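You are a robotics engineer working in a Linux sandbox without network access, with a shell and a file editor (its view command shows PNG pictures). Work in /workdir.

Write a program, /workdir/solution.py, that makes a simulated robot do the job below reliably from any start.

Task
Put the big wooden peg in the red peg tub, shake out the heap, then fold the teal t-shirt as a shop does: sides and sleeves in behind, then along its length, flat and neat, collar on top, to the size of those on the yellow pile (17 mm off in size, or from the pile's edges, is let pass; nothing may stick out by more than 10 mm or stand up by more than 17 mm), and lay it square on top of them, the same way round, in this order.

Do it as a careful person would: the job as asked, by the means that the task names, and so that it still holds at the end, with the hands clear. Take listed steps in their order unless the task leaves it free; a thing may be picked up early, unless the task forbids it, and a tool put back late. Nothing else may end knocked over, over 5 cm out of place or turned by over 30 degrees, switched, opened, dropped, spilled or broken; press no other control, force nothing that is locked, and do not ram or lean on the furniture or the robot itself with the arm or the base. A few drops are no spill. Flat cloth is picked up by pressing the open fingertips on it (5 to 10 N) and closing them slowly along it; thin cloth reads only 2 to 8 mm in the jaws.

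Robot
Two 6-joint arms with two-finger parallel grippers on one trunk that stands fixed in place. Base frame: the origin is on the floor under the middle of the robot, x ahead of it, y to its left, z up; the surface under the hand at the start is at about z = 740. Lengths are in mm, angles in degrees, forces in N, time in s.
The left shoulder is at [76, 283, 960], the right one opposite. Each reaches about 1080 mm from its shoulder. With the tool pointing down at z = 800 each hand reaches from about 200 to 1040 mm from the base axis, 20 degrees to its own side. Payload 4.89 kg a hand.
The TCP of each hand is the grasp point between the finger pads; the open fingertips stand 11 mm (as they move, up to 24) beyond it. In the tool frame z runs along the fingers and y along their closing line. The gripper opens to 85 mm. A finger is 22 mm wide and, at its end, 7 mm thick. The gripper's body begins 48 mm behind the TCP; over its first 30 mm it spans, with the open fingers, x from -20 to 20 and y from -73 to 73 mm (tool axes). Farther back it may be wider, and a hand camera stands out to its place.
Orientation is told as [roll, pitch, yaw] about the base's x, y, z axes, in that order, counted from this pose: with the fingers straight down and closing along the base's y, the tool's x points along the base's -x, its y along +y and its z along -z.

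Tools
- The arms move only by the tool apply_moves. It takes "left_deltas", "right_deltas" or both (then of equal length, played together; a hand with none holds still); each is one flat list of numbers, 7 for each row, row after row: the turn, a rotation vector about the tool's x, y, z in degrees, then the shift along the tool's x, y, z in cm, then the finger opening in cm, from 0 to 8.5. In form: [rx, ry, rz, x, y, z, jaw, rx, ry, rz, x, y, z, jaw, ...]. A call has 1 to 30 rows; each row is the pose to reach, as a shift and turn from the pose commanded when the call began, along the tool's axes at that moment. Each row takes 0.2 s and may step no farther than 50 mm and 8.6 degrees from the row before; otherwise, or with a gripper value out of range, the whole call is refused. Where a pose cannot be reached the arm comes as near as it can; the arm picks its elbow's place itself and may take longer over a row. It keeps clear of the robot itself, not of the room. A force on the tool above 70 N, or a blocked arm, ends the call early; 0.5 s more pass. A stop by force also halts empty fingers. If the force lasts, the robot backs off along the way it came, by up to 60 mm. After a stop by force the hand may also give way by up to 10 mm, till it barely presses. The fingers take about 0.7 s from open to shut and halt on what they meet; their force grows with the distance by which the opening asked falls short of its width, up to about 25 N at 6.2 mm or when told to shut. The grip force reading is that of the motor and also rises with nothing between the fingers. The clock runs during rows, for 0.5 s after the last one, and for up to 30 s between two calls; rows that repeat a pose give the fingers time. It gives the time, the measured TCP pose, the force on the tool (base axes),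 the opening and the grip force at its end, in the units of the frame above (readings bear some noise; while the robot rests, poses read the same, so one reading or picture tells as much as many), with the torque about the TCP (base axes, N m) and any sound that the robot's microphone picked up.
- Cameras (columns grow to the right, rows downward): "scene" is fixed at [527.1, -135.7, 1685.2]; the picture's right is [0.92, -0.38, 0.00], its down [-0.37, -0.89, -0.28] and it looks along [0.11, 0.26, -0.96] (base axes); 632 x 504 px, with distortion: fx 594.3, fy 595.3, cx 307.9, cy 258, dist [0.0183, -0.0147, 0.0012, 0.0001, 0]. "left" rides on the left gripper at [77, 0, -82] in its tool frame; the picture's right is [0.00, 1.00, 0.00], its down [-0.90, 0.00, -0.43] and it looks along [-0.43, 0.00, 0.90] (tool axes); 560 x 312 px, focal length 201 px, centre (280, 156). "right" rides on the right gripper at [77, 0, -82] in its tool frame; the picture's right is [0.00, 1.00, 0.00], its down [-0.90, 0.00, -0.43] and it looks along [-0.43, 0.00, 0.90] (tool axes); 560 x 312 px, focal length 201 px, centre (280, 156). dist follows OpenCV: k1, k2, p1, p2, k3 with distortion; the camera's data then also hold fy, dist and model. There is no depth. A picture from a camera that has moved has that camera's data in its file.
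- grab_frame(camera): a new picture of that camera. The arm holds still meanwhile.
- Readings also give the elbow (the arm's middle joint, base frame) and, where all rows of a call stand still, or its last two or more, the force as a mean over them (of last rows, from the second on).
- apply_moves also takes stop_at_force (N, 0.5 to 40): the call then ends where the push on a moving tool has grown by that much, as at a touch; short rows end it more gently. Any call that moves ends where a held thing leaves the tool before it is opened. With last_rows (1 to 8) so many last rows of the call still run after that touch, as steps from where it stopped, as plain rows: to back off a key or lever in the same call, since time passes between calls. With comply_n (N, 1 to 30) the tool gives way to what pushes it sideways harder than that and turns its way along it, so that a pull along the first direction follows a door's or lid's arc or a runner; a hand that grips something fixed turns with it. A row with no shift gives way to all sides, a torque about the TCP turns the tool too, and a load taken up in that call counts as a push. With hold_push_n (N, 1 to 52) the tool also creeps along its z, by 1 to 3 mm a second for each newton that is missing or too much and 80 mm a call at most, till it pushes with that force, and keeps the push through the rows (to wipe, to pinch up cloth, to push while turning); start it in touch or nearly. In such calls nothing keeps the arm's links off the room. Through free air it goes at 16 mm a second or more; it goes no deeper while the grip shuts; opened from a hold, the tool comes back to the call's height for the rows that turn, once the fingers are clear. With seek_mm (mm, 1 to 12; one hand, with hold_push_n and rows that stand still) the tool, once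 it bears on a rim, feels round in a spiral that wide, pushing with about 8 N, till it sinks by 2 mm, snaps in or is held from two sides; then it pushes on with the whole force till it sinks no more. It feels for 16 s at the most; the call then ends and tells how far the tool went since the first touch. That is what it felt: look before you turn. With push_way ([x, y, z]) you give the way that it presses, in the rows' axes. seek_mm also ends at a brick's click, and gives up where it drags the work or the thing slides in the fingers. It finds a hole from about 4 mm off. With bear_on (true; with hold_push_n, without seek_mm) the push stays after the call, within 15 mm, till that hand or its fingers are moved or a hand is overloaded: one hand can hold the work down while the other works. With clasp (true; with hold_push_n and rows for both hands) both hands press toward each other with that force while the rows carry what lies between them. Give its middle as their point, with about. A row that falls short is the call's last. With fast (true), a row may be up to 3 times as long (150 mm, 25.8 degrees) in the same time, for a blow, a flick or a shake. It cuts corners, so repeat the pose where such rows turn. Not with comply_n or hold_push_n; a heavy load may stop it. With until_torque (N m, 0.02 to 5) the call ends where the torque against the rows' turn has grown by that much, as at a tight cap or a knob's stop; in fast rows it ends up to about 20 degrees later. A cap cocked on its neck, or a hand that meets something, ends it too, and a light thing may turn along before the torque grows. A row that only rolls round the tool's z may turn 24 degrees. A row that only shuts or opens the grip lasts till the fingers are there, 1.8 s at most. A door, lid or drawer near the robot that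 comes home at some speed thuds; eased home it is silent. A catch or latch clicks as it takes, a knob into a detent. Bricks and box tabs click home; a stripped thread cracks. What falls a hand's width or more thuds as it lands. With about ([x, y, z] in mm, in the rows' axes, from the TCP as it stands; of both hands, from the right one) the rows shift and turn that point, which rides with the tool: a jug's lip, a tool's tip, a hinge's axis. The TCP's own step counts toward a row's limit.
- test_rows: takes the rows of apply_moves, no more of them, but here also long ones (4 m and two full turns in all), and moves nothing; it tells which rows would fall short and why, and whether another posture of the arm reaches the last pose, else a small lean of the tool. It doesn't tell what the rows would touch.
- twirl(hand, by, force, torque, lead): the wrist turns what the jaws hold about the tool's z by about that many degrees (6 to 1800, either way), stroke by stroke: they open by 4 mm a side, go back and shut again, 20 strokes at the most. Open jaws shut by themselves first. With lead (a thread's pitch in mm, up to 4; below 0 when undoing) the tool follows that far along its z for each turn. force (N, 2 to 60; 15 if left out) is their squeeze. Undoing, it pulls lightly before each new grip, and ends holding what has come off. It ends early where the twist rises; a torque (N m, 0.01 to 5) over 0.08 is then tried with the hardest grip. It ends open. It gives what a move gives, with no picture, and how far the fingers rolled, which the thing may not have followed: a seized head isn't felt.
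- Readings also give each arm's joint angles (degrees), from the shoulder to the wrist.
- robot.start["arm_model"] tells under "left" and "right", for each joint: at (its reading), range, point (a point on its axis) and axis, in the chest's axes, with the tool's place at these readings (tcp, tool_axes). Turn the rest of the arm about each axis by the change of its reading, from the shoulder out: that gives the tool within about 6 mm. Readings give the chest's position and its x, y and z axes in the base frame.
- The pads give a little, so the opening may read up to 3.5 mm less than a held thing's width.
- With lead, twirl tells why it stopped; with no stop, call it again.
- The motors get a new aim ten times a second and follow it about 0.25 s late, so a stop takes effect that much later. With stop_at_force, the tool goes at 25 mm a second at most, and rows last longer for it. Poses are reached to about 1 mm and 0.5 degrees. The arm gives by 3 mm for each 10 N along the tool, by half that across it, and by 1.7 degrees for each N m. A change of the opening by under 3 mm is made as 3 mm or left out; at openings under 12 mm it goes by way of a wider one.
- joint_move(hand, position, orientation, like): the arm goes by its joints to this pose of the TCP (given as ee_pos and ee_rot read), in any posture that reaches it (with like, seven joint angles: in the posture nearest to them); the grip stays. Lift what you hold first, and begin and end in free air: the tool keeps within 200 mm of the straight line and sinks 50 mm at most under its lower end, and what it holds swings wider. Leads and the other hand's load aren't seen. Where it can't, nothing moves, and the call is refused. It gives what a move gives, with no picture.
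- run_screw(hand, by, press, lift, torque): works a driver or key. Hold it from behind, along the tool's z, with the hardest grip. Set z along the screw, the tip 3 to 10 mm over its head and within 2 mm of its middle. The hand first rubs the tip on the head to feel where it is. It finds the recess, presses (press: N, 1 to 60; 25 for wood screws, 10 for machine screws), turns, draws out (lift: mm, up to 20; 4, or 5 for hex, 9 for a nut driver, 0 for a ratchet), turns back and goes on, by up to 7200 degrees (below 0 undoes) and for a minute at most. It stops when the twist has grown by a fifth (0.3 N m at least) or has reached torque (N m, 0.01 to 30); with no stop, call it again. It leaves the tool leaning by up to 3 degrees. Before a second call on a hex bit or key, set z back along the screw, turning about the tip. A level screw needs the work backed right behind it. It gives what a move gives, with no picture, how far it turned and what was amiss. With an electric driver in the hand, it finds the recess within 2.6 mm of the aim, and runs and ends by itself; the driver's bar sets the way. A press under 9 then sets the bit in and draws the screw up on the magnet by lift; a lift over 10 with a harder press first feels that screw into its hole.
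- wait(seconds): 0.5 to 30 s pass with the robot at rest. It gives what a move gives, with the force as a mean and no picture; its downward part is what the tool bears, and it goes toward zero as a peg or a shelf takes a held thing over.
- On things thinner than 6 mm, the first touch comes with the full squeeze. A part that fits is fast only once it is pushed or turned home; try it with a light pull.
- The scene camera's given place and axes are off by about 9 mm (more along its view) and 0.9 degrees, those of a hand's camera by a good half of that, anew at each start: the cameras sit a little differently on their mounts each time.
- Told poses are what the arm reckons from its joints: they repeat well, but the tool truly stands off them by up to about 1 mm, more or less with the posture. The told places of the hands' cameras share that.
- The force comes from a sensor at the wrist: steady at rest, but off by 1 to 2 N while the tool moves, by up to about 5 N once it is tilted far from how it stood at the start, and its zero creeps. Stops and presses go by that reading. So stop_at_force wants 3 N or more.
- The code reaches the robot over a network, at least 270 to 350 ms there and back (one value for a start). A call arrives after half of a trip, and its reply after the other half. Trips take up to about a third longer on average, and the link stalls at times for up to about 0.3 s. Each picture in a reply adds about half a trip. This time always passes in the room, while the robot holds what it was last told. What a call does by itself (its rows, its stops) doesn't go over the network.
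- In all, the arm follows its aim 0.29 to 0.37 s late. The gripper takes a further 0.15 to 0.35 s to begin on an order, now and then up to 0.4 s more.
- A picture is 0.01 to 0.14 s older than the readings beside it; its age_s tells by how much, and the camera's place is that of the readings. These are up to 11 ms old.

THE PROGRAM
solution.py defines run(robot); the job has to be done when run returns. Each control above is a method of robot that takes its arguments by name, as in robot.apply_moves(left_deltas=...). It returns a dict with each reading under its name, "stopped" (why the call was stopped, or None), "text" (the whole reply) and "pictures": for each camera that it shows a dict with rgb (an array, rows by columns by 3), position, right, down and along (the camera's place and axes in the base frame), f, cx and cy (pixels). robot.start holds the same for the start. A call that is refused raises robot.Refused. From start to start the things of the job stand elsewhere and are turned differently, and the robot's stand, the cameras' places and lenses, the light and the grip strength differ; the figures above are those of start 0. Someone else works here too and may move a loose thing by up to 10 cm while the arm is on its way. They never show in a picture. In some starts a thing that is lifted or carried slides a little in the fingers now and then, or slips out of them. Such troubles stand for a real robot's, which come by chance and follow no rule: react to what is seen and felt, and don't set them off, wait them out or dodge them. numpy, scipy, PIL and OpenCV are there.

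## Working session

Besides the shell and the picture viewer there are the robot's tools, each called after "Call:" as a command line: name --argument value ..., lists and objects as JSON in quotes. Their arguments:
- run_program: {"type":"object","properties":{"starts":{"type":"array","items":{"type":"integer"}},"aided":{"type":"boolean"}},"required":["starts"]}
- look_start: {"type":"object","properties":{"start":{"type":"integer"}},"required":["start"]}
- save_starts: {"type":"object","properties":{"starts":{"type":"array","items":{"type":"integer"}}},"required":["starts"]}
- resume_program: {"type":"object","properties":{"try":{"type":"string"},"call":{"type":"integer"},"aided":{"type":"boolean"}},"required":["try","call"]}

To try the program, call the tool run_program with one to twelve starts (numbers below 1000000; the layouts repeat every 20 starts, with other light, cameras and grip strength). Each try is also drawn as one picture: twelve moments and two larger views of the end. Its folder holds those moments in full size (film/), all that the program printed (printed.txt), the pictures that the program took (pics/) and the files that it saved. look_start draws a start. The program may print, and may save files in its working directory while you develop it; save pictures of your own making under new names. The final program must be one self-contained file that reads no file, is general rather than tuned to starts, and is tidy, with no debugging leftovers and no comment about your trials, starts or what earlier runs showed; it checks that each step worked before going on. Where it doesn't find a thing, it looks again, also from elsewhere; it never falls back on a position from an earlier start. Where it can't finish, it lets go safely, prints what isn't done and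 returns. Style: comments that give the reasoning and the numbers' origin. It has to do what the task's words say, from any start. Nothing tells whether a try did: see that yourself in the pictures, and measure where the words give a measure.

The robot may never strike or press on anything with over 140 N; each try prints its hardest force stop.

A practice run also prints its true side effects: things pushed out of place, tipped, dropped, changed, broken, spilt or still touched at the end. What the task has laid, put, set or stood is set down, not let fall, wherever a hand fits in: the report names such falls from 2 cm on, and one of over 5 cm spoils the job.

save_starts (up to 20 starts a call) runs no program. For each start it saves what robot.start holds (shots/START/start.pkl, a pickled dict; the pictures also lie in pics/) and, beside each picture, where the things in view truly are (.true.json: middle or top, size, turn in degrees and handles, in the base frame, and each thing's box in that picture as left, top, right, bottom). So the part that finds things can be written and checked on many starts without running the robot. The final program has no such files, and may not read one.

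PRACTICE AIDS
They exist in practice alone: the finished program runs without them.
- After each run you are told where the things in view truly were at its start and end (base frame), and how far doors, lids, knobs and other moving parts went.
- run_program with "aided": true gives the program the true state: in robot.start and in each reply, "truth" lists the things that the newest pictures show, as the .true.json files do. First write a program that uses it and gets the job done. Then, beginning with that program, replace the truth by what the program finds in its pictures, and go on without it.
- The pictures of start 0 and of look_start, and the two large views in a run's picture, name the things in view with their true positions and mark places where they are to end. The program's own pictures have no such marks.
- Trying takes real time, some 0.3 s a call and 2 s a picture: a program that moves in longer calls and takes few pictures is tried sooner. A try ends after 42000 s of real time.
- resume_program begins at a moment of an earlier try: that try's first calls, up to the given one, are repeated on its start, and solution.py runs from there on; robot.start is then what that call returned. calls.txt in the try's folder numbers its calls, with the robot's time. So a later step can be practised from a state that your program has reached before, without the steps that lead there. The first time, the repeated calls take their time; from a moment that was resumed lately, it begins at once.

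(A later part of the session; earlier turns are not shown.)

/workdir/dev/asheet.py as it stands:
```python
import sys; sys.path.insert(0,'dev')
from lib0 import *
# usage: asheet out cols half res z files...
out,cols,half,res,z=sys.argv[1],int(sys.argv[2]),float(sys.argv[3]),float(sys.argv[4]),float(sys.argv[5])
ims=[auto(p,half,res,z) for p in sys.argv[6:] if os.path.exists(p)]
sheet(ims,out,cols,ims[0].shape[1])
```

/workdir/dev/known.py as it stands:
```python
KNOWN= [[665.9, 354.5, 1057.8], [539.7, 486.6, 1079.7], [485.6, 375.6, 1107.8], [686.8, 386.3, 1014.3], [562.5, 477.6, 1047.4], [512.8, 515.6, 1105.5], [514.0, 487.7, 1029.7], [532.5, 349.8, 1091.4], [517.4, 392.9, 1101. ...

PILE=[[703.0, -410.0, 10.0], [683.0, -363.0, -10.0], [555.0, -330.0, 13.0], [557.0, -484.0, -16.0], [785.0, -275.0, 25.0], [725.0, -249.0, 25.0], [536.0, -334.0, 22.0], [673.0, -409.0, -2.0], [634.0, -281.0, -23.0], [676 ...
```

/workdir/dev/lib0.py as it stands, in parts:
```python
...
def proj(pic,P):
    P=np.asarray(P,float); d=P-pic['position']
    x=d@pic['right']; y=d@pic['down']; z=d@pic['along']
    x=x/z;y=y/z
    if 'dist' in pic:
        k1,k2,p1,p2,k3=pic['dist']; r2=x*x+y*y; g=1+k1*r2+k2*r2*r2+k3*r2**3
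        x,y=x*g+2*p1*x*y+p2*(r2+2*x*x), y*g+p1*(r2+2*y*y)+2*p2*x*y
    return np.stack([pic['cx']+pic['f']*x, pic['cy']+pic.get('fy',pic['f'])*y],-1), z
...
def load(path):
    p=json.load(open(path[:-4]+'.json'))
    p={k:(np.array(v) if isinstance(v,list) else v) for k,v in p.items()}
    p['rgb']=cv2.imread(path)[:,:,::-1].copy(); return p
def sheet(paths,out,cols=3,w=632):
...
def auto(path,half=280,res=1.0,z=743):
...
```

Call:
run_program --starts '[2,6,10,13,14,1,19,18,8,9,16,11]' --aided true

```text
start 2: the program ran to its end; ended at 174 s after 65 calls; force stops 1, the hardest at 90 N; side effects: ts tub was pushed out of place; picture: runs/008_start2/film.png
truly, at the start (base frame, mm): big wooden peg middle [476.0, 229.0, 748.0], turned -119.0 degrees; tub top [551.0, 404.0, 744.0], turned -89.0 degrees; teal t-shirt middle [609.0, 2.0, 772.0], its own corners (two of the hem, then the upper outer ends) [[605.0, 81.0, 741.0], [613.0, 9.0, 741.0], [511.0, -48.0, 741.0], [686.0, 57.0, 741.0]], the middle of its top edge [587.0, -82.0, 745.0], 20% lying open; red peg tub middle [551.0, 404.0, 760.0], turned -89.0 degrees; folded yellow t-shirt middle [555.0, -330.0, 781.0], turned -77.0 degrees; folded yellow t-shirt middle [551.0, -337.0, 760.0], turned -79.0 degrees; airing board middle [555.0, -335.0, 745.0], turned -78.0 degrees
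truly, at the end (base frame, mm): big wooden peg middle [496.0, 253.0, 748.0], turned -120.0 degrees; tub top [440.0, 137.0, 744.0], turned -105.0 degrees; teal t-shirt middle [544.0, -355.0, 795.0], its own corners (two of the hem, then the upper outer ends) [[563.0, -225.0, 784.0], [630.0, -469.0, 742.0], [608.0, -366.0, 797.0], [563.0, -249.0, 804.0]], the middle of its top edge [681.0, -333.0, 784.0], 42% lying open; folded yellow t-shirt middle [555.0, -330.0, 781.0], turned -77.0 degrees; red peg tub middle [440.0, 137.0, 760.0], turned -105.0 degrees; folded yellow t-shirt middle [551.0, -337.0, 760.0], turned -79.0 degrees; airing board middle [555.0, -335.0, 745.0], turned -78.0 degrees
2 (0, 0, 'fold') 818.0 818.0

start 6: the program ran to its end; ended at 186 s after 71 calls; force stops 0; side effects: none; picture: runs/008_start6/film.png
truly, at the start (base frame, mm): big wooden peg middle [445.0, 244.0, 748.0], turned -87.0 degrees; tub top [519.0, 401.0, 744.0], turned -91.0 degrees; teal t-shirt middle [559.0, 2.0, 772.0], its own corners (two of the hem, then the upper outer ends) [[555.0, 81.0, 741.0], [563.0, 9.0, 741.0], [461.0, -48.0, 741.0], [636.0, 57.0, 741.0]], the middle of its top edge [537.0, -82.0, 745.0], 20% lying open; red peg tub middle [519.0, 401.0, 760.0], turned -91.0 degrees; folded yellow t-shirt middle [536.0, -334.0, 781.0], turned -68.0 degrees; folded yellow t-shirt middle [533.0, -342.0, 760.0], turned -71.0 degrees; airing board middle [536.0, -339.0, 745.0], turned -69.0 degrees
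truly, at the end (base frame, mm): big wooden peg middle [445.0, 244.0, 748.0], turned -86.0 degrees; teal t-shirt middle [521.0, -423.0, 794.0], its own corners (two of the hem, then the upper outer ends) [[451.0, -373.0, 831.0], [645.0, -404.0, 798.0], [508.0, -430.0, 828.0], [371.0, -384.0, 741.0]], the middle of its top edge [576.0, -423.0, 831.0], 22% lying open; folded yellow t-shirt middle [536.0, -334.0, 781.0], turned -68.0 degrees; folded yellow t-shirt middle [533.0, -342.0, 760.0], turned -71.0 degrees; airing board middle [536.0, -339.0, 745.0], turned -69.0 degrees
6 (1, 1, 'collar') 854.0 851.0

start 10: the program ran to its end; ended at 181 s after 65 calls; force stops 1, the hardest at 70 N; side effects: none; picture: runs/008_start10/film.png
truly, at the start (base frame, mm): big wooden peg middle [537.0, 317.0, 748.0], turned 47.0 degrees; tub top [606.0, 442.0, 744.0], turned -103.0 degrees; teal t-shirt middle [659.0, 52.0, 772.0], its own corners (two of the hem, then the upper outer ends) [[655.0, 131.0, 741.0], [663.0, 59.0, 741.0], [561.0, 3.0, 741.0], [736.0, 107.0, 741.0]], the middle of its top edge [637.0, -32.0, 745.0], 20% lying open; folded yellow t-shirt middle [638.0, -216.0, 781.0], turned -88.0 degrees; folded yellow t-shirt middle [633.0, -222.0, 760.0], turned -91.0 degrees; red peg tub middle [606.0, 442.0, 760.0], turned -103.0 degrees; airing board middle [637.0, -221.0, 745.0], turned -89.0 degrees
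truly, at the end (base frame, mm): big wooden peg middle [602.0, 336.0, 748.0], turned 106.0 degrees; tub top [606.0, 442.0, 744.0], turned -103.0 degrees; teal t-shirt middle [554.0, 15.0, 758.0], its own corners (two of the hem, then the upper outer ends) [[673.0, -70.0, 766.0], [466.0, -28.0, 743.0], [551.0, 4.0, 748.0], [543.0, 72.0, 744.0]], the middle of its top edge [449.0, 93.0, 743.0], 28% lying open; folded yellow t-shirt middle [634.0, -181.0, 781.0], turned -89.0 degrees; folded yellow t-shirt middle [628.0, -188.0, 760.0], turned -92.0 degrees; airing board middle [633.0, -187.0, 745.0], turned -90.0 degrees; red peg tub middle [606.0, 442.0, 760.0], turned -103.0 degrees
10 (2, 0, 'collar') 801.0 801.0

start 13: the program ran to its end; ended at 187 s after 71 calls; force stops 1, the hardest at 105 N; side effects: none; picture: runs/008_start13/film.png
truly, at the start (base frame, mm): big wooden peg middle [465.0, 67.0, 748.0], turned -97.0 degrees; tub top [576.0, 265.0, 744.0], turned -59.0 degrees; teal t-shirt middle [609.0, -148.0, 772.0], its own corners (two of the hem, then the upper outer ends) [[605.0, -69.0, 741.0], [613.0, -141.0, 741.0], [511.0, -198.0, 741.0], [686.0, -93.0, 741.0]], the middle of its top edge [587.0, -232.0, 745.0], 20% lying open; red peg tub middle [576.0, 265.0, 760.0], turned -59.0 degrees; folded yellow t-shirt middle [610.0, -442.0, 781.0], turned -109.0 degrees; folded yellow t-shirt middle [603.0, -446.0, 760.0], turned -111.0 degrees; airing board middle [607.0, -446.0, 745.0], turned -110.0 degrees
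truly, at the end (base frame, mm): big wooden peg middle [470.0, 66.0, 748.0], turned -94.0 degrees; tub top [576.0, 265.0, 744.0], turned -59.0 degrees; teal t-shirt middle [598.0, -463.0, 793.0], its own corners (two of the hem, then the upper outer ends) [[668.0, -373.0, 800.0], [596.0, -573.0, 749.0], [638.0, -471.0, 801.0], [670.0, -339.0, 744.0]], the middle of its top edge [710.0, -531.0, 767.0], 41% lying open; folded yellow t-shirt middle [610.0, -440.0, 781.0], turned -109.0 degrees; folded yellow t-shirt middle [603.0, -444.0, 760.0], turned -112.0 degrees; airing board middle [607.0, -444.0, 745.0], turned -110.0 degrees
13 (0, 1, 'fold') 820.0 820.0

start 14: the program ran to its end; ended at 193 s after 70 calls; force stops 0; side effects: none; picture: runs/008_start14/film.png
truly, at the start (base frame, mm): big wooden peg middle [518.0, 192.0, 748.0], turned -127.0 degrees; tub top [624.0, 407.0, 744.0], turned -82.0 degrees; teal t-shirt middle [659.0, 2.0, 772.0], its own corners (two of the hem, then the upper outer ends) [[655.0, 81.0, 741.0], [663.0, 9.0, 741.0], [561.0, -48.0, 741.0], [736.0, 57.0, 741.0]], the middle of its top edge [637.0, -82.0, 745.0], 20% lying open; folded yellow t-shirt middle [630.0, -255.0, 781.0], turned -98.0 degrees; folded yellow t-shirt middle [624.0, -261.0, 760.0], turned -101.0 degrees; airing board middle [628.0, -260.0, 745.0], turned -99.0 degrees; red peg tub middle [624.0, 407.0, 760.0], turned -82.0 degrees
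truly, at the end (base frame, mm): big wooden peg middle [518.0, 191.0, 748.0], turned -129.0 degrees; tub top [624.0, 407.0, 744.0], turned -82.0 degrees; teal t-shirt middle [619.0, -258.0, 783.0], its own corners (two of the hem, then the upper outer ends) [[698.0, -147.0, 751.0], [656.0, -359.0, 752.0], [581.0, -398.0, 746.0], [653.0, -136.0, 747.0]], the middle of its top edge [735.0, -271.0, 795.0], 44% lying open; folded yellow t-shirt middle [622.0, -248.0, 781.0], turned -98.0 degrees; folded yellow t-shirt middle [616.0, -253.0, 760.0], turned -101.0 degrees; airing board middle [621.0, -253.0, 745.0], turned -99.0 degrees; red peg tub middle [624.0, 407.0, 760.0], turned -82.0 degrees
14 (1, 0, 'fold2') 816.0 814.0

start 1: the program ran to its end; ended at 189 s after 71 calls; force stops 0; side effects: none; picture: runs/008_start1/film.png
truly, at the start (base frame, mm): big wooden peg middle [571.0, 235.0, 748.0], turned 60.0 degrees; tub top [701.0, 423.0, 744.0], turned -68.0 degrees; teal t-shirt middle [709.0, 2.0, 772.0], its own corners (two of the hem, then the upper outer ends) [[705.0, 81.0, 741.0], [713.0, 9.0, 741.0], [611.0, -48.0, 741.0], [786.0, 57.0, 741.0]], the middle of its top edge [687.0, -82.0, 745.0], 20% lying open; folded yellow t-shirt middle [683.0, -363.0, 781.0], turned -100.0 degrees; red peg tub middle [701.0, 423.0, 760.0], turned -68.0 degrees; folded yellow t-shirt middle [677.0, -368.0, 760.0], turned -103.0 degrees; airing board middle [681.0, -368.0, 745.0], turned -102.0 degrees
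truly, at the end (base frame, mm): tub top [701.0, 423.0, 744.0], turned -68.0 degrees; teal t-shirt middle [673.0, -345.0, 781.0], its own corners (two of the hem, then the upper outer ends) [[798.0, -262.0, 746.0], [736.0, -490.0, 752.0], [683.0, -456.0, 797.0], [707.0, -218.0, 741.0]], the middle of its top edge [788.0, -355.0, 795.0], 44% lying open; folded yellow t-shirt middle [676.0, -368.0, 760.0], turned -103.0 degrees; airing board middle [681.0, -368.0, 745.0], turned -102.0 degrees
1 (2, 1, 'fold') 808.0 807.0

start 19: the program ran to its end; ended at 178 s after 65 calls; force stops 0; side effects: none; picture: runs/008_start19/film.png
truly, at the start (base frame, mm): big wooden peg middle [619.0, 162.0, 748.0], turned -83.0 degrees; tub top [762.0, 360.0, 744.0], turned -118.0 degrees; teal t-shirt middle [759.0, -48.0, 772.0], its own corners (two of the hem, then the upper outer ends) [[755.0, 31.0, 741.0], [763.0, -41.0, 741.0], [661.0, -98.0, 741.0], [836.0, 7.0, 741.0]], the middle of its top edge [737.0, -132.0, 745.0], 20% lying open; red peg tub middle [762.0, 360.0, 760.0], turned -118.0 degrees; folded yellow t-shirt middle [755.0, -327.0, 781.0], turned -58.0 degrees; folded yellow t-shirt middle [753.0, -335.0, 760.0], turned -61.0 degrees
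truly, at the end (base frame, mm): big wooden peg middle [678.0, 164.0, 748.0], turned -114.0 degrees; teal t-shirt middle [697.0, -310.0, 796.0], its own corners (two of the hem, then the upper outer ends) [[680.0, -234.0, 769.0], [618.0, -273.0, 761.0], [758.0, -457.0, 755.0], [684.0, -265.0, 799.0]], the middle of its top edge [806.0, -265.0, 793.0], 34% lying open; folded yellow t-shirt middle [755.0, -327.0, 781.0], turned -58.0 degrees; folded yellow t-shirt middle [753.0, -335.0, 760.0], turned -61.0 degrees; airing board middle [756.0, -332.0, 745.0], turned -59.0 degrees; red peg tub middle [762.0, 360.0, 760.0], turned -118.0 degrees
19 (0, 0, 'collar') 834.0 833.0

start 18: the program ran to its end; ended at 201 s after 70 calls; force stops 0; side effects: none; picture: runs/008_start18/film.png
truly, at the start (base frame, mm): big wooden peg middle [560.0, 277.0, 748.0], turned -84.0 degrees; tub top [692.0, 484.0, 744.0], turned -101.0 degrees; teal t-shirt middle [709.0, 52.0, 772.0], its own corners (two of the hem, then the upper outer ends) [[705.0, 131.0, 741.0], [713.0, 59.0, 741.0], [611.0, 2.0, 741.0], [786.0, 107.0, 741.0]], the middle of its top edge [687.0, -32.0, 745.0], 20% lying open; red peg tub middle [692.0, 484.0, 760.0], turned -101.0 degrees; folded yellow t-shirt middle [690.0, -202.0, 781.0], turned -100.0 degrees; folded yellow t-shirt middle [683.0, -207.0, 760.0], turned -103.0 degrees; airing board middle [688.0, -207.0, 745.0], turned -101.0 degrees
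truly, at the end (base frame, mm): big wooden peg middle [588.0, 286.0, 748.0], turned -57.0 degrees; teal t-shirt middle [687.0, -176.0, 790.0], its own corners (two of the hem, then the upper outer ends) [[756.0, -44.0, 752.0], [758.0, -226.0, 793.0], [646.0, -323.0, 741.0], [730.0, -186.0, 804.0]], the middle of its top edge [807.0, -205.0, 786.0], 40% lying open; folded yellow t-shirt middle [690.0, -202.0, 781.0], turned -100.0 degrees; folded yellow t-shirt middle [683.0, -207.0, 760.0], turned -103.0 degrees; airing board middle [688.0, -207.0, 745.0], turned -101.0 degrees; red peg tub middle [692.0, 484.0, 760.0], turned -101.0 degrees
18 (1, 1, 'fold2') 821.0 818.0

start 8: the program ran to its end; ended at 179 s after 67 calls; force stops 0; side effects: none; picture: runs/008_start8/film.png
truly, at the start (base frame, mm): big wooden peg middle [463.0, 213.0, 748.0], turned -98.0 degrees; tub top [538.0, 402.0, 744.0], turned -77.0 degrees; teal t-shirt middle [591.0, 8.0, 772.0], its own corners (two of the hem, then the upper outer ends) [[595.0, -71.0, 741.0], [587.0, 1.0, 741.0], [689.0, 57.0, 741.0], [514.0, -47.0, 741.0]], the middle of its top edge [613.0, 92.0, 745.0], 20% lying open; red peg tub middle [538.0, 402.0, 760.0], turned -77.0 degrees; folded yellow t-shirt middle [634.0, -281.0, 781.0], turned -113.0 degrees; folded yellow t-shirt middle [627.0, -284.0, 760.0], turned -116.0 degrees; airing board middle [631.0, -285.0, 745.0], turned -115.0 degrees
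truly, at the end (base frame, mm): big wooden peg middle [463.0, 213.0, 748.0], turned -98.0 degrees; teal t-shirt middle [618.0, -261.0, 795.0], its own corners (two of the hem, then the upper outer ends) [[744.0, -194.0, 761.0], [665.0, -352.0, 798.0], [581.0, -362.0, 778.0], [645.0, -260.0, 796.0]], the middle of its top edge [732.0, -309.0, 793.0], 37% lying open; folded yellow t-shirt middle [634.0, -281.0, 781.0], turned -113.0 degrees; folded yellow t-shirt middle [627.0, -284.0, 760.0], turned -116.0 degrees; airing board middle [631.0, -285.0, 745.0], turned -115.0 degrees
8 (2, 0, 'fold2') 823.0 820.0

start 9: the program ran to its end; ended at 200 s after 71 calls; force stops 0; side effects: none; picture: runs/008_start9/film.png
truly, at the start (base frame, mm): big wooden peg middle [511.0, 241.0, 748.0], turned -89.0 degrees; tub top [671.0, 413.0, 744.0], turned -77.0 degrees; teal t-shirt middle [641.0, 8.0, 772.0], its own corners (two of the hem, then the upper outer ends) [[645.0, -71.0, 741.0], [637.0, 1.0, 741.0], [739.0, 57.0, 741.0], [564.0, -47.0, 741.0]], the middle of its top edge [663.0, 92.0, 745.0], 20% lying open; red peg tub middle [671.0, 413.0, 760.0], turned -77.0 degrees; folded yellow t-shirt middle [676.0, -263.0, 781.0], turned -92.0 degrees; folded yellow t-shirt middle [670.0, -269.0, 760.0], turned -95.0 degrees; airing board middle [675.0, -268.0, 745.0], turned -93.0 degrees
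truly, at the end (base frame, mm): big wooden peg middle [527.0, 241.0, 748.0], turned -89.0 degrees; tub top [671.0, 413.0, 744.0], turned -77.0 degrees; teal t-shirt middle [585.0, -299.0, 784.0], its own corners (two of the hem, then the upper outer ends) [[470.0, -320.0, 752.0], [553.0, -180.0, 788.0], [658.0, -449.0, 750.0], [516.0, -303.0, 749.0]], the middle of its top edge [628.0, -401.0, 771.0], 28% lying open; folded yellow t-shirt middle [676.0, -263.0, 781.0], turned -92.0 degrees; folded yellow t-shirt middle [671.0, -269.0, 760.0], turned -95.0 degrees; airing board middle [675.0, -268.0, 745.0], turned -93.0 degrees; red peg tub middle [671.0, 413.0, 760.0], turned -77.0 degrees
9 (0, 1, 'collar') 845.0 837.0

start 16: the program ran to its end; ended at 187 s after 71 calls; force stops 0; side effects: none; picture: runs/008_start16/film.png
truly, at the start (base frame, mm): big wooden peg middle [497.0, 289.0, 748.0], turned -69.0 degrees; tub top [646.0, 469.0, 744.0], turned -64.0 degrees; teal t-shirt middle [641.0, 58.0, 772.0], its own corners (two of the hem, then the upper outer ends) [[645.0, -21.0, 741.0], [637.0, 51.0, 741.0], [739.0, 107.0, 741.0], [564.0, 3.0, 741.0]], the middle of its top edge [663.0, 142.0, 745.0], 20% lying open; folded yellow t-shirt middle [637.0, -271.0, 781.0], turned -71.0 degrees; red peg tub middle [646.0, 469.0, 760.0], turned -64.0 degrees; folded yellow t-shirt middle [634.0, -278.0, 760.0], turned -74.0 degrees; airing board middle [637.0, -276.0, 745.0], turned -72.0 degrees
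truly, at the end (base frame, mm): big wooden peg middle [500.0, 290.0, 748.0], turned -72.0 degrees; tub top [646.0, 469.0, 744.0], turned -64.0 degrees; teal t-shirt middle [633.0, -276.0, 807.0], its own corners (two of the hem, then the upper outer ends) [[666.0, -163.0, 792.0], [697.0, -331.0, 794.0], [697.0, -227.0, 804.0], [679.0, -284.0, 797.0]], the middle of its top edge [754.0, -228.0, 782.0], 33% lying open; folded yellow t-shirt middle [637.0, -271.0, 781.0], turned -71.0 degrees; folded yellow t-shirt middle [634.0, -278.0, 760.0], turned -74.0 degrees; airing board middle [637.0, -276.0, 745.0], turned -72.0 degrees
16 (1, 0, 'fold') 828.0 827.0

start 11: the program ran to its end; ended at 173 s after 65 calls; force stops 0; side effects: none; picture: runs/008_start11/film.png
truly, at the start (base frame, mm): big wooden peg middle [390.0, 191.0, 748.0], turned 130.0 degrees; tub top [500.0, 391.0, 744.0], turned -84.0 degrees; teal t-shirt middle [541.0, 8.0, 772.0], its own corners (two of the hem, then the upper outer ends) [[545.0, -71.0, 741.0], [537.0, 1.0, 741.0], [639.0, 57.0, 741.0], [464.0, -47.0, 741.0]], the middle of its top edge [563.0, 92.0, 745.0], 20% lying open; red peg tub middle [500.0, 391.0, 760.0], turned -84.0 degrees; folded yellow t-shirt middle [581.0, -279.0, 781.0], turned -87.0 degrees; folded yellow t-shirt middle [576.0, -285.0, 760.0], turned -90.0 degrees; airing board middle [580.0, -284.0, 745.0], turned -88.0 degrees
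truly, at the end (base frame, mm): big wooden peg middle [493.0, 301.0, 748.0], turned -116.0 degrees; tub top [500.0, 391.0, 744.0], turned -84.0 degrees; teal t-shirt middle [494.0, -219.0, 780.0], its own corners (two of the hem, then the upper outer ends) [[638.0, -209.0, 805.0], [662.0, -340.0, 795.0], [451.0, -160.0, 764.0], [420.0, -168.0, 778.0]], the middle of its top edge [367.0, -109.0, 742.0], 43% lying open; folded yellow t-shirt middle [581.0, -279.0, 781.0], turned -87.0 degrees; folded yellow t-shirt middle [576.0, -285.0, 760.0], turned -90.0 degrees; airing board middle [580.0, -284.0, 745.0], turned -88.0 degrees; red peg tub middle [500.0, 391.0, 760.0], turned -84.0 degrees
11 (2, 1, 'collar') 844.0 844.0
```

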